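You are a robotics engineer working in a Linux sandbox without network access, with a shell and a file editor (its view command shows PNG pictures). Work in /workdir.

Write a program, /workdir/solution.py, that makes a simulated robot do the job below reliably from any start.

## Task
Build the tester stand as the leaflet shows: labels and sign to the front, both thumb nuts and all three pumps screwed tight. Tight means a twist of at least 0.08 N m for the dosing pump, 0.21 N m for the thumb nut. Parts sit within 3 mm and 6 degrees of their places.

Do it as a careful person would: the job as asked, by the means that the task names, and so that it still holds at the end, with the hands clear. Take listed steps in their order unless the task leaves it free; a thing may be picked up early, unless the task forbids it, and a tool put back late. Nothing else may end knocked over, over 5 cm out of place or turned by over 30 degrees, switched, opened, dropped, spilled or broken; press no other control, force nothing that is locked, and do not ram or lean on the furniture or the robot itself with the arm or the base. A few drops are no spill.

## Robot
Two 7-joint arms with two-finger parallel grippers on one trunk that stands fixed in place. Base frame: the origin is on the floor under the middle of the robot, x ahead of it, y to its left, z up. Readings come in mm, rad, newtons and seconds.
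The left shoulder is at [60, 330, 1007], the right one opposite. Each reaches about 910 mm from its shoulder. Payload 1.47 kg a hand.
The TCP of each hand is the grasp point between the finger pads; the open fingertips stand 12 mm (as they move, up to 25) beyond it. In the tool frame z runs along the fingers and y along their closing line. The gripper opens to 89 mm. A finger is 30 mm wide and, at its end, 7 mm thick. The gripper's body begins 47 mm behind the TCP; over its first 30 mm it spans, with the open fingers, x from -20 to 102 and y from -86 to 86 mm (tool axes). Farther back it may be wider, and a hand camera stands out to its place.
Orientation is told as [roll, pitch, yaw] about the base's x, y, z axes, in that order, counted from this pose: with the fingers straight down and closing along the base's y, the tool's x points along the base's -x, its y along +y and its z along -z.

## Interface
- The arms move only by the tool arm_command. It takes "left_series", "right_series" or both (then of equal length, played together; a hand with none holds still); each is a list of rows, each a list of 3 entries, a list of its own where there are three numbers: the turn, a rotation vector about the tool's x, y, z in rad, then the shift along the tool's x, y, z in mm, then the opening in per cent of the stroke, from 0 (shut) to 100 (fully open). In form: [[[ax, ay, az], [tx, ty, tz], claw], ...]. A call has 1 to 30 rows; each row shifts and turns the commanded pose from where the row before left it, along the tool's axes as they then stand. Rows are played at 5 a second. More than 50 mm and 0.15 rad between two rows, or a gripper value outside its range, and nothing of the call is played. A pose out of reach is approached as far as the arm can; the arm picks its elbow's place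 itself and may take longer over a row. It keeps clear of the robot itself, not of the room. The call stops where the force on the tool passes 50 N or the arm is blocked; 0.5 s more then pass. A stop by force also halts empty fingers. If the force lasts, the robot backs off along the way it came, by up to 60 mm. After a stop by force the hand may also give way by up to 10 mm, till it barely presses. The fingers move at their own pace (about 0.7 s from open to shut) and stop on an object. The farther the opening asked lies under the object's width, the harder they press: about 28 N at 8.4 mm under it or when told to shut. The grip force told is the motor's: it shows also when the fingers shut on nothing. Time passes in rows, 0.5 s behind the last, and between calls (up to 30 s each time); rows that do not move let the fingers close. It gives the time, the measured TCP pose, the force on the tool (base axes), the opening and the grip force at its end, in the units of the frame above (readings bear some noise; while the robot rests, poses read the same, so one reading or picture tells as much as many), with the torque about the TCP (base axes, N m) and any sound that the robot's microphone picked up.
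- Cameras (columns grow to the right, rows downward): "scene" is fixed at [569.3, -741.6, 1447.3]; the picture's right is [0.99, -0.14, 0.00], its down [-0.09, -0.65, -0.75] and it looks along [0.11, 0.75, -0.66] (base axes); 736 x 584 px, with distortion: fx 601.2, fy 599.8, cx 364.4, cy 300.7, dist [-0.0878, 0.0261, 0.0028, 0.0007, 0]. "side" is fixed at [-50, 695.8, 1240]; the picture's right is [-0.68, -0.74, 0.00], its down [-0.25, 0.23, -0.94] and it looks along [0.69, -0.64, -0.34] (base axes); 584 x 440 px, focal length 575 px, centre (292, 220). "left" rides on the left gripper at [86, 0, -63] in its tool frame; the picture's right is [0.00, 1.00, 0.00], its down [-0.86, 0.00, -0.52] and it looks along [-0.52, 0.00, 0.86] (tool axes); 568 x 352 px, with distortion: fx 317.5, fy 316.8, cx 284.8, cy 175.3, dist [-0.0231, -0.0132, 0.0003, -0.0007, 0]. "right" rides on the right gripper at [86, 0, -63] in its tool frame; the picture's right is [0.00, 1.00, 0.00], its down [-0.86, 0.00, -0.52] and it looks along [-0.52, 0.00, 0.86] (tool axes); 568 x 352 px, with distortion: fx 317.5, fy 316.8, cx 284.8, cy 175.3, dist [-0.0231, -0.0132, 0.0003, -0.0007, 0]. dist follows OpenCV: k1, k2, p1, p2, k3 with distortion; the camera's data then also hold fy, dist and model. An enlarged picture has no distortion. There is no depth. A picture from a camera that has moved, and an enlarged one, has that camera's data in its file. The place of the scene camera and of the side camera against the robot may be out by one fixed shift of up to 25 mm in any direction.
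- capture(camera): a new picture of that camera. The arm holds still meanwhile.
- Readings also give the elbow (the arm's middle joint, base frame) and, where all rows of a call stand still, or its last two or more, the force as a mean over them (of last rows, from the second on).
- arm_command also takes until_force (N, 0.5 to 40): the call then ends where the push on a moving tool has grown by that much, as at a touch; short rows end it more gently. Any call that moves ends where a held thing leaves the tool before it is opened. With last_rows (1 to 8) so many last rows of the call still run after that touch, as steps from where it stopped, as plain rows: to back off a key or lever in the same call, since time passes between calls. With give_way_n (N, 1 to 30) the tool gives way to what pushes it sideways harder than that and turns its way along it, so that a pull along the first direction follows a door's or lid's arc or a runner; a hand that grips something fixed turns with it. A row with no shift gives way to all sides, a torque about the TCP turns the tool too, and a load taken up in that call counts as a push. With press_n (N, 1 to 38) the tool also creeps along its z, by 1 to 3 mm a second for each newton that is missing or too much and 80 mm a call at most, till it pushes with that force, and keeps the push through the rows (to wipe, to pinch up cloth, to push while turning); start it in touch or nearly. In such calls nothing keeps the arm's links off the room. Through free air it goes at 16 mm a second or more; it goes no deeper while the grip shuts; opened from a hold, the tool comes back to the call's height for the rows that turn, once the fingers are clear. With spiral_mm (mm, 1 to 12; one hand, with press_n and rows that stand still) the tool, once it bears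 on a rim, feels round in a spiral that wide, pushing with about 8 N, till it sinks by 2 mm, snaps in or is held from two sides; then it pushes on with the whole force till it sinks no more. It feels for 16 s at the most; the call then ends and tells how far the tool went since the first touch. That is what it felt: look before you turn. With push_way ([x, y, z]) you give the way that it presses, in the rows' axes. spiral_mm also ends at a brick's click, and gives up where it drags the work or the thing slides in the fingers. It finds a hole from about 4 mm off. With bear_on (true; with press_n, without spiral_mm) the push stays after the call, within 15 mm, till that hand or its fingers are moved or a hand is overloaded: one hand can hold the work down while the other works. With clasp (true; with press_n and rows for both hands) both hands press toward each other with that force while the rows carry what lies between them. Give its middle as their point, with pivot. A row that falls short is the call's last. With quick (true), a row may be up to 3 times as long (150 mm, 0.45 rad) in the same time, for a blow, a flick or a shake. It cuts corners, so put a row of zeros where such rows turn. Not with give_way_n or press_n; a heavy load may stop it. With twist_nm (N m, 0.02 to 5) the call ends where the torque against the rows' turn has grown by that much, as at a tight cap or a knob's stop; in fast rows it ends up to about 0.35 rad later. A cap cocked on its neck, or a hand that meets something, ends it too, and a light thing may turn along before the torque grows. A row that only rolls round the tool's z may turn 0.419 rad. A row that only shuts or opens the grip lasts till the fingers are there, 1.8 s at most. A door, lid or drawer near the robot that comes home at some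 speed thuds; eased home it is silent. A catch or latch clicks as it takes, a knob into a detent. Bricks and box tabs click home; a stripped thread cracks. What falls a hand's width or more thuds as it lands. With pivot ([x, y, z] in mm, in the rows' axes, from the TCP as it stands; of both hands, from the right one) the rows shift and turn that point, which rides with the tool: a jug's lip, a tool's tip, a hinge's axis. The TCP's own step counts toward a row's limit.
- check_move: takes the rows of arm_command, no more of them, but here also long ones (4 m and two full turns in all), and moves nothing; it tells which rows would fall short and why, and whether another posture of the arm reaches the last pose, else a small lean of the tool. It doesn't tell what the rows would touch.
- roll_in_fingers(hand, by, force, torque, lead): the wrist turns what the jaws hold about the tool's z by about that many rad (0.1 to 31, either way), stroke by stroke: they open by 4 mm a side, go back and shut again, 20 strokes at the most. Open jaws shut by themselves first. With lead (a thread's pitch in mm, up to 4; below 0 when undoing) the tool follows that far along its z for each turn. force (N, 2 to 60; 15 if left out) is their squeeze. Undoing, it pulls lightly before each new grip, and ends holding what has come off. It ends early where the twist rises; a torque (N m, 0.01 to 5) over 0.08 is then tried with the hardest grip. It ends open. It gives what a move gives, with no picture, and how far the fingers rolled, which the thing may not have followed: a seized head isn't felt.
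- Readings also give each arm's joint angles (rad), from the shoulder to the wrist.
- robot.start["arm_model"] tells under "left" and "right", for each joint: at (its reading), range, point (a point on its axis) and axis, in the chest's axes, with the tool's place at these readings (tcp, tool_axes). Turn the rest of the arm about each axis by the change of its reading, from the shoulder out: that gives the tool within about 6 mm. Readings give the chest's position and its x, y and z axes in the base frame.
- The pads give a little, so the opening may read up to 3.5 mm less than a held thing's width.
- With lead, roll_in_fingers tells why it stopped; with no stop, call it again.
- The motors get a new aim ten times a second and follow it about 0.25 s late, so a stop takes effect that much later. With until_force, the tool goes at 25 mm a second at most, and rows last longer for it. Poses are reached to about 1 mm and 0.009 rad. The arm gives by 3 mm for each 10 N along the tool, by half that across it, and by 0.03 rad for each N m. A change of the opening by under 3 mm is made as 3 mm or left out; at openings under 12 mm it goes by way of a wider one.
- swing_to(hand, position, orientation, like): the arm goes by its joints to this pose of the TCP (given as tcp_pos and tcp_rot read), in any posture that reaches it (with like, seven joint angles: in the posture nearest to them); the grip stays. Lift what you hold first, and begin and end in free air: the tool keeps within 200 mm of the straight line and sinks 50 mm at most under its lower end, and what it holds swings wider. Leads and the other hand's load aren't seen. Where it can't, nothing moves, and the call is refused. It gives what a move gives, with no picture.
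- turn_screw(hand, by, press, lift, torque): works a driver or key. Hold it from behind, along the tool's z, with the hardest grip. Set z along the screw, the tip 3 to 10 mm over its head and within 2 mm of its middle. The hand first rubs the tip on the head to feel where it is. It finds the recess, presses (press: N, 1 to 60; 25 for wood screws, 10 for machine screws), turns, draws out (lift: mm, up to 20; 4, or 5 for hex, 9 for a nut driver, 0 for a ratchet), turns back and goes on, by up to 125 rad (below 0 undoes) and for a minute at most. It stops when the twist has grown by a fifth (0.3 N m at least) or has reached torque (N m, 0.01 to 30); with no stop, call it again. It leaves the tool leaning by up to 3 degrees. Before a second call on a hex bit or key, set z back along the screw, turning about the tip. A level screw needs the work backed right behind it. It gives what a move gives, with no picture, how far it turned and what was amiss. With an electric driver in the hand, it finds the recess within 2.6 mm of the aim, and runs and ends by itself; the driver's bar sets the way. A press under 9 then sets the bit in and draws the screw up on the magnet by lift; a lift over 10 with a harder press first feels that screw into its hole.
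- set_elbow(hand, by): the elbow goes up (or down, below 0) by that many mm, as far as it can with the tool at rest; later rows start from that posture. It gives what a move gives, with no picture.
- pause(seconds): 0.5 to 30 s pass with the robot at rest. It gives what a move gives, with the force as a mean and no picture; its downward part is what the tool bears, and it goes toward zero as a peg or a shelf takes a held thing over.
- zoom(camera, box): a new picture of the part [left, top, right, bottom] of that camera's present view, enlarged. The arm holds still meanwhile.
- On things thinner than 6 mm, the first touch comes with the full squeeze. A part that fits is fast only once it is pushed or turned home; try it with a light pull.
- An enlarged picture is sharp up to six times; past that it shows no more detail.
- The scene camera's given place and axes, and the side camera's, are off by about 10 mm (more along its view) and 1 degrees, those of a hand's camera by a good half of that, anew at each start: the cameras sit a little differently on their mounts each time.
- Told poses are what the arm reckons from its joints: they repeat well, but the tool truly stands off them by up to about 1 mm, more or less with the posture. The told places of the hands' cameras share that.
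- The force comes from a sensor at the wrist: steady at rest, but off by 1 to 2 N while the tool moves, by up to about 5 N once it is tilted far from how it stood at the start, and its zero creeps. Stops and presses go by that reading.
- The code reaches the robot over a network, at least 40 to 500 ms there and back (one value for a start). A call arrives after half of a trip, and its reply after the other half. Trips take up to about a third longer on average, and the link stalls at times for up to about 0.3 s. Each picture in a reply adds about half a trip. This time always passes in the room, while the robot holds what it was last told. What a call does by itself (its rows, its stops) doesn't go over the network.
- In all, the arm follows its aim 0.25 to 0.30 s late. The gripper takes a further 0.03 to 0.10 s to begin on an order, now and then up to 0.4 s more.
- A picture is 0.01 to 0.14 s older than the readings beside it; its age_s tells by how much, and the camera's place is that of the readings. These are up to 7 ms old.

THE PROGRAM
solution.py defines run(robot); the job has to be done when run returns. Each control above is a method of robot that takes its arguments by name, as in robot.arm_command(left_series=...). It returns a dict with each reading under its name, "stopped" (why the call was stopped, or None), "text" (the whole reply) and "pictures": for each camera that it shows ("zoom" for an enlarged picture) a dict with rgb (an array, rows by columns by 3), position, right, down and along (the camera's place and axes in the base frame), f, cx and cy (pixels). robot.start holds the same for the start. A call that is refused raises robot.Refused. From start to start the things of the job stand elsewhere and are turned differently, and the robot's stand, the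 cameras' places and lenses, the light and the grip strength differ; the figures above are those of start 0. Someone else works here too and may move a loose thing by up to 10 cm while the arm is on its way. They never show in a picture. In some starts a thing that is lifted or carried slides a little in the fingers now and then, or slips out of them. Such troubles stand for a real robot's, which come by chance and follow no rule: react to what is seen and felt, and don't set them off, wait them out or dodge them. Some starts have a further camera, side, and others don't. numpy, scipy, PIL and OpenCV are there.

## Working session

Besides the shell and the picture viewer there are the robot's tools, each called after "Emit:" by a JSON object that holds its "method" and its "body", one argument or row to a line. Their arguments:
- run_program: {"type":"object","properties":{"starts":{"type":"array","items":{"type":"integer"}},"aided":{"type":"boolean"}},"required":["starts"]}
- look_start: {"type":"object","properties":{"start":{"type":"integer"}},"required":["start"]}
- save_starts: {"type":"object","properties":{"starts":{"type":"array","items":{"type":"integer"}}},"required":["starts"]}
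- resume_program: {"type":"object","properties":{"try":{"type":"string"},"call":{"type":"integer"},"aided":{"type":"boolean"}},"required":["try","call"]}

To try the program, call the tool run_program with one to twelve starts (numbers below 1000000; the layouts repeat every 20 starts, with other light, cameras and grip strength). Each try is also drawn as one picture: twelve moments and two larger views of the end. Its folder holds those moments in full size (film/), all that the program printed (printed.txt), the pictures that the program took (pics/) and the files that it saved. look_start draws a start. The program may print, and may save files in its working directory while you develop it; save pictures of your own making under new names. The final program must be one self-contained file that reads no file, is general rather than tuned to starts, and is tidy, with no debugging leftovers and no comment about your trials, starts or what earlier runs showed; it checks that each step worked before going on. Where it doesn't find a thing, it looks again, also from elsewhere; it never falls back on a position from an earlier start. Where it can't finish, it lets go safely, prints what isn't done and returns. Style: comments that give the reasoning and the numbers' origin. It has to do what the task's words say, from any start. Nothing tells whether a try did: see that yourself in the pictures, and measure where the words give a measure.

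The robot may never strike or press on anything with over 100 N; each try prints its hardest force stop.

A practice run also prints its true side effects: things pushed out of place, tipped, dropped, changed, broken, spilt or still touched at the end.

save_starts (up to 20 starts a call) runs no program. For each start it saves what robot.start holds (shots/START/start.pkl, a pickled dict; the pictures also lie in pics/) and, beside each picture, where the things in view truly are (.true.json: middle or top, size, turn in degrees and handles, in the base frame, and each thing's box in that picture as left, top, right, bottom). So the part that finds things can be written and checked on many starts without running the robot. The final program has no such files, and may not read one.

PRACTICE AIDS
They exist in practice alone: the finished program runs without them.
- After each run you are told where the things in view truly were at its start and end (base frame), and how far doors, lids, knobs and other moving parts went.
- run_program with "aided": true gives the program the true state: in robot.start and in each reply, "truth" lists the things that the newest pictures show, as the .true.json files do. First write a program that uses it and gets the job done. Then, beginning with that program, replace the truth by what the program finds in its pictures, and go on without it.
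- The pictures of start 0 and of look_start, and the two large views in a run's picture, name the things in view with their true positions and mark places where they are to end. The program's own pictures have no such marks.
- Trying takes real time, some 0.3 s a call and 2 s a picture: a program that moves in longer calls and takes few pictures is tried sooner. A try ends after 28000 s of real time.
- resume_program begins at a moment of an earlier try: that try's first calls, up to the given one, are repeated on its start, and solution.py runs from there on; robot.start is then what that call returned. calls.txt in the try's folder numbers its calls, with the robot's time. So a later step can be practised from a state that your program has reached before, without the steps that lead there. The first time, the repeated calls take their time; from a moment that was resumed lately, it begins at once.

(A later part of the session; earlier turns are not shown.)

```bash
cd /workdir && ls -la . src dev && cat src/a_geom.py src/b_vision.py
```

```text
.:
total 60
drwxr-xr-x  8 agent agent  4096 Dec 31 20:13 .
drwxr-xr-x 22 root  root   4096 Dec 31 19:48 ..
drwxr-xr-x  2 agent agent  4096 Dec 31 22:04 dev
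drwxr-xr-x  2 agent agent  4096 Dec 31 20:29 pics
drwxr-xr-x 34 agent agent  4096 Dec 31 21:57 runs
drwxr-xr-x 28 agent agent  4096 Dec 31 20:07 shots
-rw-r--r--  1 agent agent 26911 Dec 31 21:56 solution.py
drwxr-xr-x  2 agent agent  4096 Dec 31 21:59 src
drwxr-xr-x  3 agent agent  4096 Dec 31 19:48 start0

dev:
total 212
drwxr-xr-x 2 agent agent 4096 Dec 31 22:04 .
drwxr-xr-x 8 agent agent 4096 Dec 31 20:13 ..
-rw-r--r-- 1 agent agent 2847 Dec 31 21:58 com2.py
-rw-r--r-- 1 agent agent 4466 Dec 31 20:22 common.py
-rw-r--r-- 1 agent agent  381 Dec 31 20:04 e1.py
-rw-r--r-- 1 agent agent  573 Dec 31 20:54 e10.py
-rw-r--r-- 1 agent agent 1116 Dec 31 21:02 e11.py
-rw-r--r-- 1 agent agent 1001 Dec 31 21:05 e12.py
-rw-r--r-- 1 agent agent 1562 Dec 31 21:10 e13.py
-rw-r--r-- 1 agent agent 2078 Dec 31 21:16 e14.py
-rw-r--r-- 1 agent agent  968 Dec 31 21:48 e15.py
-rw-r--r-- 1 agent agent  780 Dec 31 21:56 e16.py
-rw-r--r-- 1 agent agent  560 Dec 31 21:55 e17.py
-rw-r--r-- 1 agent agent 1114 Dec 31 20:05 e2.py
-rw-r--r-- 1 agent agent 1579 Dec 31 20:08 e3.py
-rw-r--r-- 1 agent agent 1110 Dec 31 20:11 e4.py
-rw-r--r-- 1 agent agent 1718 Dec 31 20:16 e5.py
-rw-r--r-- 1 agent agent 1565 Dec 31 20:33 e6.py
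-rw-r--r-- 1 agent agent 1899 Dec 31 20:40 e7.py
-rw-r--r-- 1 agent agent 1311 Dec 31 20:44 e8.py
-rw-r--r-- 1 agent agent  656 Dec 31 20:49 e9.py
-rw-r--r-- 1 agent agent 1768 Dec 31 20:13 g1.py
-rw-r--r-- 1 agent agent 1852 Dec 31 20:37 g10.py
-rw-r--r-- 1 agent agent  571 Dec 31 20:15 g2.py
-rw-r--r-- 1 agent agent 1619 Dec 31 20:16 g3.py
-rw-r--r-- 1 agent agent 1376 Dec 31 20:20 g4.py
-rw-r--r-- 1 agent agent 1908 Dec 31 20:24 g5.py
-rw-r--r-- 1 agent agent  360 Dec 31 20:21 g6.py
-rw-r--r-- 1 agent agent 1035 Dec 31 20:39 g7.py
-rw-r--r-- 1 agent agent 1667 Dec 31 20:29 g8.py
-rw-r--r-- 1 agent agent  158 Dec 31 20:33 g9.py
-rw-r--r-- 1 agent agent 1464 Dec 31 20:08 kin.py
-rw-r--r-- 1 agent agent 2940 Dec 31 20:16 lib0.py
-rw-r--r-- 1 agent agent 3889 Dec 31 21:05 lib1.py
-rwxr-xr-x 1 agent agent  114 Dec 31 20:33 mk.sh
-rw-r--r-- 1 agent agent 4258 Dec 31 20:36 models0.py
-rw-r--r-- 1 agent agent  707 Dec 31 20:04 mont.py
-rw-r--r-- 1 agent agent 9076 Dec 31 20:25 mounts0.pkl
-rw-r--r-- 1 agent agent 9110 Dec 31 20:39 mounts1.pkl
-rw-r--r-- 1 agent agent 4117 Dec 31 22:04 mounts2.pkl
-rw-r--r-- 1 agent agent  490 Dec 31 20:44 showlog.py
-rw-r--r-- 1 agent agent  589 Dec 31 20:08 t1.py
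-rw-r--r-- 1 agent agent  654 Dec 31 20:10 util.py
-rw-r--r-- 1 agent agent  556 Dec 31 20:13 v0.py
-rw-r--r-- 1 agent agent  605 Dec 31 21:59 v1.py
-rw-r--r-- 1 agent agent 1100 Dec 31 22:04 v2.py

src:
total 60
drwxr-xr-x 2 agent agent  4096 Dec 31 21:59 .
drwxr-xr-x 8 agent agent  4096 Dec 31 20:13 ..
-rw-r--r-- 1 agent agent  1950 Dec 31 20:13 a_geom.py
-rw-r--r-- 1 agent agent 17877 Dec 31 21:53 b_vision.py
-rw-r--r-- 1 agent agent  5299 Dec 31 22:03 c_parts.py
-rw-r--r-- 1 agent agent  6304 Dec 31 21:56 d_arm.py
-rw-r--r-- 1 agent agent  9175 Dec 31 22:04 e_find.py
import math

import cv2
import numpy as np
from scipy.spatial.transform import Rotation

EX, EY, EZ = np.eye(3)
DOWN = np.diag([-1.0, 1.0, -1.0])      # tool axes at roll = pitch = yaw = 0


def vec(*a):
    return np.array(a, float)


def unit(v):
    return v / (np.linalg.norm(v, axis=-1, keepdims=True) + 1e-12)


def turn(rotvec):
    return Rotation.from_rotvec(rotvec).as_matrix()


def turn_of(R):
    return Rotation.from_matrix(R).as_rotvec()


def rz(deg):
    return turn(EZ * math.radians(deg))


def ry(deg):
    return turn(EY * math.radians(deg))


def wrap(deg, period=360.0):
    return (deg + period / 2) % period - period / 2


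class Pose:
    """A rigid frame: place p (mm) and axes R (columns)."""

    def __init__(self, p=(0, 0, 0), R=None):
        self.p = np.array(p, float)
        self.R = np.eye(3) if R is None else np.array(R, float)

    def __matmul__(self, other):
        return Pose(self.R @ other.p + self.p, self.R @ other.R)

    def __call__(self, points):
        return np.asarray(points, float) @ self.R.T + self.p

    def __repr__(self):
        return "(%.1f, %.1f, %.1f; yaw %.1f, tilt %.1f)" % (*self.p, self.yaw, self.tilt)

    @property
    def inv(self):
        return Pose(-self.R.T @ self.p, self.R.T)

    @property
    def yaw(self):
        return math.degrees(math.atan2(-self.R[0, 1], self.R[1, 1]))

    @property
    def tilt(self):
        return math.degrees(math.acos(min(1.0, abs(self.R[2, 2]))))

    def shifted(self, d):
        return Pose(self.p + d, self.R)

    def up(self, h):
        return self.shifted(EZ * h)

    def nudged(self, d):
        """Shifted by d[:3] and turned about its own origin by d[3:], both in the parent's axes."""
        return Pose(self.p + d[:3], turn(d[3:]) @ self.R)


def hand_axes(yaw, lean=0.0):
    """Tool axes for a yaw and a lean about the closing line; a positive lean lowers the camera's side."""
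    return rz(yaw) @ ry(-lean) @ DOWN


# --------------------------------------------------------------------------------------------
# Pictures and solids
# --------------------------------------------------------------------------------------------

class Shot:
    """One picture of a hand camera, with the tool's pose and the opening when it was taken."""

    def __init__(self, picture, hand):
        self.hand, self.tool, self.width = hand, hand.pose, hand.width
        self.rgb = picture["rgb"].astype(np.float32)
        self.size = vec(self.rgb.shape[1], self.rgb.shape[0])
        self.focal = vec(picture["f"], picture.get("fy", picture["f"]))
        self.centre = vec(picture["cx"], picture["cy"])
        self.dist = np.array(picture.get("dist", np.zeros(5)), float)

    @property
    def camera(self):
        return self.tool @ self.hand.mount

    def pixels(self, points):
        """Pixels of points given in the camera's frame."""
        k1, k2, p1, p2, k3 = self.dist
        depth = np.maximum(points[..., 2], 1.0)
        x, y = points[..., 0] / depth, points[..., 1] / depth
        r2 = np.minimum(x * x + y * y, 1.5)      # the lens polynomial folds over far outside the picture
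        k = 1 + r2 * (k1 + r2 * (k2 + r2 * k3))
        bent = [x * k + 2 * p1 * x * y + p2 * (r2 + 2 * x * x), y * k + p1 * (r2 + 2 * y * y) + 2 * p2 * x * y]
        return np.stack(bent, -1) * self.focal + self.centre

    def project(self, points):
        return self.pixels(self.camera.inv(points))

    def within(self, uv, margin=2):
        return ((uv >= margin) & (uv <= self.size - 1 - margin)).all(-1)

    def rays(self, uv):
        """Unit directions (base frame) through pixels."""
        uv = np.asarray(uv, float)
        ray = np.concatenate([(uv - self.centre) / self.focal, np.ones(uv.shape[:-1] + (1,))], -1)
        for _ in range(3):
            ray[..., :2] += (uv - self.pixels(ray)) / self.focal
        return unit(ray @ self.camera.R.T)

    def on_level(self, uv, z):
        """Where the rays through pixels meet the height z."""
        ray, eye = self.rays(uv), self.camera.p
        return eye + ray * ((z - eye[2]) / np.minimum(ray[..., 2:], -1e-3))


def sample(image, uv):
    """Bilinear values of an image at an array of pixels of any shape."""
    flat = uv.reshape(-1, 2).astype(np.float32)
    padded = np.zeros((-(-max(len(flat), 1) // 1000) * 1000, 2), np.float32)
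    padded[:len(flat)] = flat
    out = cv2.remap(image, padded.reshape(-1, 1000, 2), None, cv2.INTER_LINEAR, borderMode=cv2.BORDER_REPLICATE)
    return out.reshape((-1,) + image.shape[2:])[:len(flat)].reshape(uv.shape[:-1] + image.shape[2:])


class Box:
    """A block along its model's axes. `own` is 1 where it has the model's colour, 0 for a label."""

    def __init__(self, xs, ys, zs, rounding=0.0, own=1, drawn=True):
        self.lo, self.hi = np.sort(np.array([xs, ys, zs], float), axis=1).T
        self.rounding, self.own, self.drawn = rounding, own, drawn

    def hit(self, eye, rays):
        """Distance along each ray (inf for a miss), and the upward part of the face that it meets."""
        rays = np.where(np.abs(rays) < 1e-9, 1e-9, rays)
        a, b = (self.lo - eye) / rays, (self.hi - eye) / rays
        near = np.minimum(a, b)
        t = near.max(1)
        met = (t < np.maximum(a, b).min(1)) & (t > 0)
        return np.where(met, t, np.inf), (near.argmax(1) == 2) * -np.sign(rays[:, 2])

    def distance(self, points):
        d = np.maximum(self.lo - points, points - self.hi)
        return np.linalg.norm(np.maximum(d, 0), axis=-1) + np.minimum(d.max(-1), 0)

    def edges(self, eye, step):
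        """Points on the sharp edges, their tangents, and where the rounded edges appear from the eye."""
        out, r = [], self.rounding
        for along in range(3):
            i, j = (along + 1) % 3, (along + 2) % 3
            length = self.hi[along] - self.lo[along] - 2 * r - 2
            if length < 1:
                continue
            n = max(1, round(length / step))
            for si in (-1, 1):
                for sj in (-1, 1):
                    p = np.zeros((n, 3))
                    p[:, along] = self.lo[along] + r + 1 + (np.arange(n) + 0.5) / n * length
                    p[:, i], p[:, j] = (self.hi if si > 0 else self.lo)[i], (self.hi if sj > 0 else self.lo)[j]
                    faces = int(si * (eye[i] - p[0, i]) > 0) + int(sj * (eye[j] - p[0, j]) > 0)
                    if faces == 0:
                        continue
                    tangent, corner = np.eye(3)[along], si * np.eye(3)[i] + sj * np.eye(3)[j]
                    way = unit(corner if faces == 2 else np.cross(tangent, eye - p[0]))
                    out.append((p, np.tile(tangent, (n, 1)), p + r * (way * np.sign(way @ corner) - corner)))
        return out


class Rod:
    """A cylinder along its model's z. A hole or a mouth is a very flat one with own = 0."""

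    def __init__(self, x, y, radius, zs, rounding=0.0, own=1, drawn=True):
        self.mid, self.radius, self.zs = vec(x, y, 0), radius, zs
        self.lo, self.hi = vec(x - radius, y - radius, zs[0]), vec(x + radius, y + radius, zs[1])
        self.rounding, self.own, self.drawn = rounding, own, drawn

    def hit(self, eye, rays):
        o, flat = (eye - self.mid)[:2], rays[:, :2]
        a, b = (flat * flat).sum(1) + 1e-12, flat @ o
        square = b * b - a * (o @ o - self.radius ** 2)
        root = np.sqrt(np.maximum(square, 0))
        rise = np.where(np.abs(rays[:, 2]) < 1e-9, 1e-9, rays[:, 2])
        za, zb = (self.zs[0] - eye[2]) / rise, (self.zs[1] - eye[2]) / rise
        side, cap = (-b - root) / a, np.minimum(za, zb)
        t = np.maximum(side, cap)
        met = (square > 0) & (t < np.minimum((root - b) / a, np.maximum(za, zb))) & (t > 0)
        return np.where(met, t, np.inf), (cap > side) * -np.sign(rise)

    def distance(self, points):
        d = np.stack([np.linalg.norm((points - self.mid)[..., :2], axis=-1) - self.radius,
                      np.maximum(self.zs[0] - points[..., 2], points[..., 2] - self.zs[1])], -1)
        return np.linalg.norm(np.maximum(d, 0), axis=-1) + np.minimum(d.max(-1), 0)

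    def edges(self, eye, step):
        out, r = [], self.rounding
        angles = np.linspace(0, 2 * np.pi, max(20, int(2 * np.pi * self.radius / step)), endpoint=False)
        radial = np.stack([np.cos(angles), np.sin(angles), 0 * angles], 1)
        tangent = np.cross(EZ, radial)
        height = self.zs[1] - self.zs[0]
        for z, sign in ((self.zs[1], 1), (self.zs[0], -1))[:2 if height > 1 else 1]:
            p = self.mid + radial * self.radius + EZ * z
            corner = radial + sign * EZ
            both = (((eye - p) * radial).sum(1) > 0) & (sign * (eye[2] - z) > 0)
            way = unit(np.where(both[:, None], corner, np.cross(tangent, eye - p)))
            out.append((p, tangent, p + r * (way * np.sign((way * corner).sum(1))[:, None] - corner)))
        o = (eye - self.mid)[:2]
        if np.linalg.norm(o) > self.radius + 1 and height > 2 * r + 3:
            n = max(2, round(height / step))
            zs = self.zs[0] + r + 1 + (np.arange(n) + 0.5) / n * (height - 2 * r - 2)
            for sign in (-1, 1):
                a = math.atan2(o[1], o[0]) + sign * math.acos(self.radius / np.linalg.norm(o))
                p = self.mid + self.radius * vec(math.cos(a), math.sin(a), 0) + zs[:, None] * EZ
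                out.append((p, np.tile(EZ, (n, 1)), p))
        return out


class Thing:
    """A model (solids, and a tone that is high on its colour) at a pose.

    The pose is in the base frame, or in the tool's frame while `hand` holds the thing. With `creases`
    the edges between its own faces count too: light comes from above, so upper faces are brighter.
    """

    def __init__(self, name, solids, tone=None, pose=None, step=3.0, creases=False, hand=None):
        self.name, self.solids, self.tone, self.pose = name, solids, tone, pose
        self.step, self.creases, self.hand = step, creases, hand
        self.lo = np.min([s.lo for s in solids], 0)
        self.hi = np.max([s.hi for s in solids], 0)

    def place(self, shot=None):
        """The pose in the base frame, now or when the shot was taken."""
        if self.hand is None:
            return self.pose
        return (shot.tool if shot is not None and shot.hand is self.hand else self.hand.pose) @ self.pose

    def hit(self, eye, rays):
        """Distance, upward part and `own` of what rays in the model's frame meet first."""
        t, up, own = np.full(len(rays), np.inf), np.zeros(len(rays)), np.zeros(len(rays))
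        for solid in self.solids:
            ts, ups = solid.hit(eye, rays)
            nearer = ts < t
            t[nearer], up[nearer], own[nearer] = ts[nearer], ups[nearer], solid.own
        return t, up, own

    def distance(self, points):
        local = self.place().inv(points)
        return np.min([s.distance(local) for s in self.solids], 0)


def hidden(shot, points, others):
    """Which points (base frame) lie behind one of the other things in this shot."""
    out = np.zeros(len(points), bool)
    for other in others:
        back = other.place(shot).inv
        eye = back(shot.camera.p)
        way = back(points) - eye
        near = np.isfinite(Box(*zip(other.lo, other.hi)).hit(eye, unit(way))[0]) | \
            ((eye > other.lo) & (eye < other.hi)).all()
        if near.any():
            out[near] |= other.hit(eye, unit(way[near]))[0] < np.linalg.norm(way[near], axis=1) - 1.0
    return out


# --------------------------------------------------------------------------------------------
# Fitting models to the edges in pictures
# --------------------------------------------------------------------------------------------

def brightness(rgb):
    return rgb.mean(-1)


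class Outline:
    """The edges that a thing should show in a shot: model points, and image normals to the duller side."""

    def __init__(self, shot, thing, others, creases=True):
        self.shot, self.thing = shot, thing
        place = thing.place(shot)
        eye = place.inv(shot.camera.p)
        pieces = [e for s in thing.solids if s.drawn for e in s.edges(eye, thing.step)]
        sharp, tangent, points = (np.concatenate(a) for a in zip(*pieces))
        reach = np.linalg.norm(sharp - eye, axis=1)
        across = unit(np.cross(tangent, sharp - eye))
        # Two rays, a hair to either side of each edge, tell whether it shows and which side is which.
        (ta, upa, owna), (tb, upb, ownb) = (thing.hit(eye, unit(sharp + s * 0.15 * across - eye)) for s in (1, -1))
        shows = np.abs(np.minimum(ta, tb) - reach) < 2.0
        side = owna - ownb
        self.crease = side == 0
        if creases and thing.creases:
            higher = np.where(np.isfinite(ta + tb) & (upa > 0), np.clip(np.minimum(tb, 1e6) - np.minimum(ta, 1e6), -9, 9), 0)
            side = np.where(self.crease, np.where(upa != upb, np.sign(upa - upb), np.fix(higher / 4)), side)
        across = across * -np.sign(side)[:, None]
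        uv = shot.project(place(points))
        along = shot.project(place(points + 0.5 * tangent)) - uv
        normal = unit(along[:, ::-1] * vec(1, -1))
        normal *= np.sign(((shot.project(place(points + across)) - uv) * normal).sum(1))[:, None]
        keep = shows & (side != 0) & shot.within(uv, 4) & (shot.camera.inv(place(points))[:, 2] > 25)
        for s in (-1.5, 1.5):
            if keep.any():
                keep[keep] = ~hidden(shot, place(points[keep] + s * across[keep] + unit(eye - points[keep]) * 2), others)
        self.points, self.normal, self.crease = points[keep], normal[keep], self.crease[keep]

    def pixels(self):
        return self.shot.project(self.thing.place(self.shot)(self.points))

    def slopes(self, uv, reach):
        """Offsets (px) along each normal, and how steeply the colour changes there in the expected way."""
        offsets = np.arange(-reach - 2.5, reach + 2.6, 0.5)
        lines = uv[:, None] + offsets[:, None] * self.normal[:, None]
        sideways = (self.normal[:, ::-1] * vec(1, -1))[:, None]
        colour = sum(sample(self.shot.rgb, lines + s * sideways) for s in (-1.2, 0, 1.2)) / 3
        tone = np.where(self.crease[:, None], brightness(colour), self.thing.tone(colour))

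        def slope(a):
            return (a[:, :-4] + a[:, 1:-3] - a[:, 3:-1] - a[:, 4:]) / 3

        return offsets[2:-2], np.linalg.norm(slope(colour), axis=-1) * (slope(tone) > 0)

    def match(self, reach):
        """Find each edge in the picture within `reach` px; strong and near ones are preferred."""
        uv = self.pixels()
        offsets, slope = self.slopes(uv, reach)
        left, mid, right = slope[:, :-2], slope[:, 1:-1], slope[:, 2:]
        peak = (mid >= left) & (mid > right) & (mid > 3.0)        # 3 grey levels a pixel is above the grain
        score = peak * np.minimum(mid, 40) * np.exp(-0.7 * (offsets[1:-1] / reach) ** 2)
        rows, best = np.arange(len(uv)), score.argmax(1)
        a, b, c = left[rows, best], mid[rows, best], right[rows, best]
        shift = offsets[1:-1][best] + 0.25 * (a - c) / np.minimum(a - 2 * b + c, -1e-6)
        self.weight = (score[rows, best] > 0) * np.minimum(b / 12, 1.0)
        self.found = uv + self.normal * np.where(self.weight > 0, shift, 0)[:, None]

    def misfit(self):
        return ((self.pixels() - self.found) * self.normal).sum(1)


def fingers(shot):
    """The jaws as they stood in a shot."""
    return Thing("fingers", finger_solids(shot.width), dark, Pose(), 2.0, hand=shot.hand)


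class Free:
    """A pose that a fit may change: obj.attr, with a standard deviation (mm, degrees) for each freedom."""

    def __init__(self, obj, attr, spread):
        self.obj, self.attr, self.first = obj, attr, getattr(obj, attr)
        self.spread = np.r_[spread[:3], np.radians(spread[3:])]
        self.axes = np.flatnonzero(self.spread)
        self.values = np.zeros(len(self.axes))

    def set(self, values):
        self.values, d = values, np.zeros(6)
        d[self.axes] = values * self.spread[self.axes]
        setattr(self.obj, self.attr, self.first.nudged(d))


def solve(outlines, frees, cuts):
    """Gauss-Newton steps that move the free poses onto matched edges; misfits over `cut` px are ignored."""
    def misfits():
        return np.concatenate([o.misfit() for o in outlines])

    trust = np.concatenate([o.weight for o in outlines])
    for cut in cuts:
        error, columns = misfits(), []
        for free in frees:
            values = free.values
            for probe in np.eye(len(values)) * 0.01:
                free.set(values + probe)
                columns.append((misfits() - error) / 0.01)
            free.set(values)
        jacobian, x = np.array(columns).T, np.concatenate([f.values for f in frees])
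        # Neighbouring edge points err alike, so each counts as if it were good to 1.5 px only.
        weight = trust * np.clip(1 - (error / cut) ** 2, 0, 1) ** 2 / 1.5 ** 2
        x = x - np.linalg.solve(jacobian.T @ (jacobian * weight[:, None]) + np.eye(len(x)),
                                jacobian.T @ (weight * error) + x)
        for free, values in zip(frees, np.split(x, np.cumsum([len(f.axes) for f in frees]))):
            free.set(values)


def outlines_of(pairs, others, creases=True):
    out = []
    for shot, thing in pairs:
        around = [o for o in others if o is not thing] + ([] if thing.name == "fingers" else [fingers(shot)])
        out.append(Outline(shot, thing, around, creases))
    return [o for o in out if len(o.points)]


def fit(pairs, frees, others, reaches):
    """Match and solve in turn for pairs of (shot, thing), with search widths (px) from coarse to fine."""
    outlines = []
    for reach in reaches:
        outlines = outlines_of(pairs, others, creases=reach <= 3)
        if not outlines:
            break
        for outline in outlines:
            outline.match(reach)
        solve(outlines, frees, [1.6 * reach, 0.8 * reach])
    return outlines


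def grid(*spans):
    """All combinations of (half width, step) ranges, as rows."""
    axes = [np.arange(-round(half / step), round(half / step) + 1) * step for half, step in spans]
    return np.stack(np.meshgrid(*axes, indexing="ij"), -1).reshape(-1, len(spans))


def search(shots, thing, poses, shifts, others):
    """Put the thing at the best of all poses x shifts, judged by the edges that it would have there."""
    best, best_pose = -1.0, poses[0]
    slopes = {}
    for shot in shots:
        smooth = cv2.GaussianBlur(shot.rgb, (0, 0), 1.3)
        layers = np.dstack([smooth, thing.tone(smooth)]).astype(np.float32)
        slopes[shot] = np.gradient(layers, axis=1), np.gradient(layers, axis=0)
    for pose in poses:
        thing.pose, total, count = pose, np.zeros(len(shifts)), 10
        for o in outlines_of([(s, thing) for s in shots], others, creases=False):
            pick = slice(None, None, len(o.points) // 150 + 1)
            place, normal = thing.place(o.shot), o.normal[pick]
            uv = o.shot.project(place(o.points[pick]) + (shifts @ (place.R @ pose.R.T).T)[:, None])
            slope = sum(sample(slopes[o.shot][k], uv) * normal[:, k, None] for k in (0, 1))
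            strength = np.minimum(np.linalg.norm(slope[..., :3], axis=-1) / 12, 1) * (slope[..., 3] < 0)
            total, count = total + (strength * o.shot.within(uv)).sum(1), count + len(normal)
        if total.max() / count > best:
            best, best_pose = total.max() / count, pose.shifted(shifts[total.argmax()])
    thing.pose = best_pose
    return best


def agreement(outlines, tolerance=1.3):
    """The share of the expected edge points that were found where the model has them."""
    good = [(o.weight > 0) & (np.abs(o.misfit()) < tolerance) for o in outlines]
    return float(np.concatenate(good).mean()) if sum(map(len, good)) >= 15 else 0.0
```

```bash
cd /workdir && cat src/c_parts.py src/d_arm.py
```

```text
# --------------------------------------------------------------------------------------------
# The parts. Sizes (mm) are measured on the kit. A model has its origin in the middle of the
# face that it stands on; in the finished stand all models have x to the back and z up.
# --------------------------------------------------------------------------------------------

# Tones are logarithms, so that a change of light or a colour cast shifts the bench's tone and a
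# part's by the same amount. The 10 grey levels that are added keep the grain of dark areas small.

def ratio(rgb, over, under):
    return np.log((rgb[..., over] + 10) / (rgb[..., under] + 10))


def dark(rgb):
    return -np.log(rgb.mean(-1) + 10)


def white(rgb):
    return np.log(rgb[..., 2] + 10)


def bluish(rgb):
    return ratio(rgb, 2, 1)


def green(rgb):
    return ratio(rgb, 1, 0)


def orange(rgb):
    return ratio(rgb, 0, 1)


def yellow(rgb):
    return ratio(rgb, 1, 2) - 2 * np.maximum(np.abs(ratio(rgb, 0, 1) - 0.2) - 0.25, 0)


def tip_reach(width):
    """How far the fingertips stand beyond the TCP. They swing on links of 55 mm: 12 open, 24 shut."""
    return 12 + math.sqrt(55 ** 2 - (35.5 - (88.8 - width) / 2) ** 2) - math.sqrt(55 ** 2 - 35.5 ** 2)


def finger_solids(width):
    """Pads, fingers, their backs and the knuckles, in the tool's frame."""
    tip, solids = tip_reach(width), []
    for s in (1, -1):
        y = width / 2 + 0.17
        solids += [Box((-15.6, 13), (s * y, s * (y + 2)), (tip - 36, tip - 1.3)),
                   Box((-15, 15), (s * (y + 2), s * (y + 6.9)), (tip - 38, tip - 2.5)),
                   Box((-10, 10), (s * (y + 3), s * (y + 12)), (tip - 60, tip - 7), drawn=False),
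                   Box((-17, 17), (s * (y + 2), s * (y + 20)), (tip - 75, tip - 36), drawn=False)]
    return solids


def walls(x, y, half_x, half_y, top, thickness=3.5):
    """The four walls round a pocket of the base."""
    xs, ys, zs = (x - half_x, x + half_x), (y - half_y, y + half_y), (12, top)
    long = (ys[0] - thickness, ys[1] + thickness)
    return [Box((xs[0] - thickness, xs[0]), long, zs, 0.6), Box((xs[1], xs[1] + thickness), long, zs, 0.6),
            Box(xs, (ys[0] - thickness, ys[0]), zs, 0.6), Box(xs, (ys[1], ys[1] + thickness), zs, 0.6)]


ROW = 10.0              # x of the row of pockets and posts in the base
POCKETS = {"yellow": 72.0, "green": 0.0, "orange": -72.0}     # their y, in the leaflet's order of colours
STUDS = (-126.0, 126.0)
FLOOR, SHOULDER, STUD_TOP = 14.0, 96.0, 123.0       # heights of the pockets' floors, the plate's seat, the studs


class Part(Thing):
    """A part of the kit. Its colour lies `contrast` (from, to) above the bench's in its tone."""

    contrast = (0.0, 9.0)
    period = 360            # degrees after which its outline repeats
    fixture = 0.0           # height above the bench at which it is laid out


class Base(Part):
    contrast, period = (0.3, 9.0), 180

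    def __init__(self):
        solids = [Box((-68, 68), (-145, 145), (3.3, 13.4), 1.0)]
        solids += walls(-41.2, 0, 18.7, 95.6, 20) + walls(57.1, 0, 2.33, 80.2, 29.8)
        for y in POCKETS.values():
            solids += walls(9.9, y, 22.46, 22.46, 36)
        for y in STUDS:
            solids += [Rod(ROW, y, 7.8, (12, SHOULDER), drawn=False), Rod(ROW, y, 4, (SHOULDER, STUD_TOP), drawn=False)]
        super().__init__("base", solids, white, creases=True)


class Tray(Part):
    contrast, period = (0.5, 9.0), 180

    def __init__(self):
        super().__init__("drip tray", [Box((-18, 18), (-95, 95), (0, 18), 2.0)], dark)


class Bottle(Part):
    contrast, period = (0.55, 9.0), 90

    def __init__(self, colour, tone):
        self.label = Box((-21.75, -21.7), (-16.9, 16.9), (25.6, 70.9), own=0)
        solids = [Box((-21.7, 21.7), (-21.7, 21.7), (0, 81.3), 2.5), Rod(0, 0, 10.45, (80, 104)),
                  Rod(0, 0, 7.5, (104, 104.05), own=0, drawn=False), self.label]
        super().__init__(colour + " bottle", solids, tone)


class Plate(Part):
    contrast, period, fixture = (0.13, 0.65), 180, 16.0

    def __init__(self):
        holes = [Rod(0, y, 12.7, (5, 5.05), own=0) for y in POCKETS.values()]
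        holes += [Rod(0, y, 4.8, (5, 5.05), own=0) for y in STUDS]
        super().__init__("locking plate", [Box((-23.8, 23.8), (-139.9, 139.9), (0, 5), 0.3)] + holes, bluish)


class Nut(Part):
    contrast, period = (0.45, 9.0), 0

    def __init__(self, name):
        solids = [Rod(0, 0, 13.76, (5.2, 17)), Rod(0, 0, 9, (0, 5.2)), Rod(0, 0, 3.75, (17, 17.05), own=0)]
        super().__init__(name, solids, yellow, step=2.0)


class Pump(Part):
    """Its origin is under the collar; the nozzle points along -x."""

    contrast, fixture = (0.5, 9.0), 92.0

    def __init__(self, name):
        solids = [Rod(0, 0, 15.5, (0, 16), 1.0), Rod(0, 0, 4.8, (15, 27.7)), Rod(0, 0, 11.7, (26.7, 38), 1.5),
                  Box((-28.4, 0), (-3.8, 3.8), (31, 37), 1.0),
                  Rod(0, 0, 5.5, (-18, 0), own=0, drawn=False), Rod(0, 0, 2, (-78, 0), own=0, drawn=False)]
        super().__init__(name, solids, dark, step=2.0)


class Sign(Part):
    contrast, period, fixture = (0.5, 9.0), 180, 6.0

    def __init__(self):
        super().__init__("sign", [Box((-2, 2), (-80, 80), (0, 190), 0.5)], bluish)


# --------------------------------------------------------------------------------------------
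# One arm
# --------------------------------------------------------------------------------------------

STROKE = 88.8           # full opening, as it reads
WRIST = 247.0           # from the TCP back to the sixth joint's axis (arm model)
WRIST_OFFSET = 76.0     # from that axis sideways to the seventh joint's (arm model)
REACH = 646.0           # upper arm plus forearm are 648.7 in the arm model; the elbow must not go straight
ROLL_LIMIT = 168.0      # the last joint ends at 175 degrees


class Trouble(Exception):
    """A step did not go as it should. The message says what was seen or felt."""


class Hand:
    """An arm with its gripper and camera. Moves are given as poses and sent as rows from the measured pose."""

    def __init__(self, robot, name):
        self.robot, self.name, self.side = robot, name, 1 if name == "left" else -1
        self.shoulder = vec(*robot.start["chest position"]) + vec(60, 330 * self.side, 0)
        self.read(robot.start)
        self.opening = STROKE
        picture = robot.start["pictures"][name]
        axes = np.array([picture["right"], picture["down"], picture["along"]], float).T
        self.mount = self.pose.inv @ Pose(picture["position"], Rotation.from_matrix(axes).as_matrix())

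    def read(self, reply):
        angles = Rotation.from_euler("xyz", reply[self.name + "_tcp_rot"])
        self.pose = Pose(reply[self.name + "_tcp_pos"], angles.as_matrix() @ DOWN)
        self.force, self.moment = vec(*reply[self.name + "_wrist_force"]), vec(*reply[self.name + "_moment"])
        self.width = reply[self.name + "_width"]

    def look(self):
        return Shot(self.robot.capture(camera=self.name)["pictures"][self.name], self)

    # Reach. The shoulder's three joints meet in a point, so all depends on the way from there to the wrist.

    def to_wrist(self, pose):
        """That way, in the tool's axes."""
        return pose.R.T @ (pose.p - self.shoulder) - WRIST * EZ

    def stretch(self, pose):
        """How far apart the shoulder and the forearm's end have to be."""
        x, y, z = self.to_wrist(pose)
        return math.hypot(z, math.hypot(x, y) - WRIST_OFFSET)

    def roll(self, pose):
        """The last joint's angle in degrees: 0 with the camera on the side away from the shoulder."""
        x, y, _ = self.to_wrist(pose)
        return math.degrees(math.atan2(y, x))

    def reaches(self, pose):
        return self.stretch(pose) <= REACH + 0.5 and abs(self.roll(pose)) <= ROLL_LIMIT

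    def eased(self, pose, about, most):
        """The pose, tipped toward the shoulder about a point by as little as it takes to come within reach."""
        axis = unit(np.cross(pose(-WRIST * EZ) - self.shoulder, EZ))
        for angle in np.arange(0, most + 0.01, 0.2):
            tip = turn(axis * math.radians(angle))
            tipped = Pose(about + tip @ (pose.p - about), tip @ pose.R)
            if self.stretch(tipped) <= REACH:
                break
        return tipped

    # Moves

    def path(self, start, goal, step=45.0, angle=8.0):
        """Poses along a straight line. They turn about the vertical the way round that the last joint allows."""
        _, _, qz, qw = Rotation.from_matrix(goal.R @ start.R.T).as_quat()
        twist = 2 * math.degrees(math.atan2(qz, qw))
        twist += 360 * round((self.roll(goal) - self.roll(start) - twist) / 360)
        rest = turn_of(start.R.T @ rz(-twist) @ goal.R)
        n = max(np.linalg.norm(goal.p - start.p) / step, (abs(twist) + math.degrees(np.linalg.norm(rest))) / angle)
        shares = np.linspace(0, 1, max(1, math.ceil(n)) + 1)[1:]
        return [Pose(start.p + (goal.p - start.p) * t, rz(twist * t) @ start.R @ turn(rest * t)) for t in shares]

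    def play(self, poses, **options):
        """Send poses as rows, 30 to a call. Gives the reason if the arm stopped."""
        claw = 100 * min(max(self.opening / STROKE, 0), 1)
        steps = [a.inv @ b for a, b in zip([self.pose] + poses, poses)]
        rows = [[turn_of(step.R).tolist(), step.p.tolist(), claw] for step in steps]
        for first in range(0, len(rows), 30):
            reply = self.robot.arm_command(**{self.name + "_series": rows[first:first + 30]}, **options)
            self.read(reply)
            if reply["stopped"] or "out of reach" in reply["text"]:
                return reply["stopped"] or "fell short of its pose"
        return None

    def go(self, *goals, step=45.0, angle=8.0, still=1, **options):
        """Go through poses. Rows that stand still at the end let the arm, which lags by 0.3 s, arrive."""
        poses = [p for a, b in zip((self.pose,) + goals, goals) for p in self.path(a, b, step, angle)]
        return self.play(poses + poses[-1:] * still, **options)

    def move(self, *goals, **pace):
        """Go where nothing should be in the way."""
        stopped = self.go(*goals, **pace)
        if stopped:
            raise Trouble("the %s hand %s" % (self.name, stopped))

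    def settle(self, goal, tolerance=0.45):
        """Go to a pose and take out what friction in the joints leaves of the way (about 1 mm)."""
        self.move(goal, step=25.0)
        for _ in range(3):
            if np.linalg.norm(goal.p - self.pose.p) < tolerance:
                break
            self.move(goal)

    def set_opening(self, opening):
        self.opening = opening
        self.play([self.pose])

    def swing(self, goal):
        """Go to a pose by the joints, into the posture with the elbow up in which `roll` and `stretch` hold."""
        x, y, _ = goal.p - self.shoulder
        like = [-self.side * math.atan2(y, x), 0.2, 0.0, 1.6, 0.0, 1.3, self.side * math.radians(self.roll(goal))]
        angles = Rotation.from_matrix(goal.R @ DOWN).as_euler("xyz")
        self.read(self.robot.swing_to(hand=self.name, position=goal.p.tolist(), orientation=angles.tolist(), like=like))

    def viewpoint(self, target, yaw, slope, distance):
        """The tool pose from which the camera looks at a point, `slope` degrees off straight down."""
        axes = hand_axes(yaw, slope - 31)       # the camera is tipped 31 degrees toward the fingers
        return Pose(target - axes @ (self.mount.p + distance * self.mount.R[:, 2]), axes)
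```

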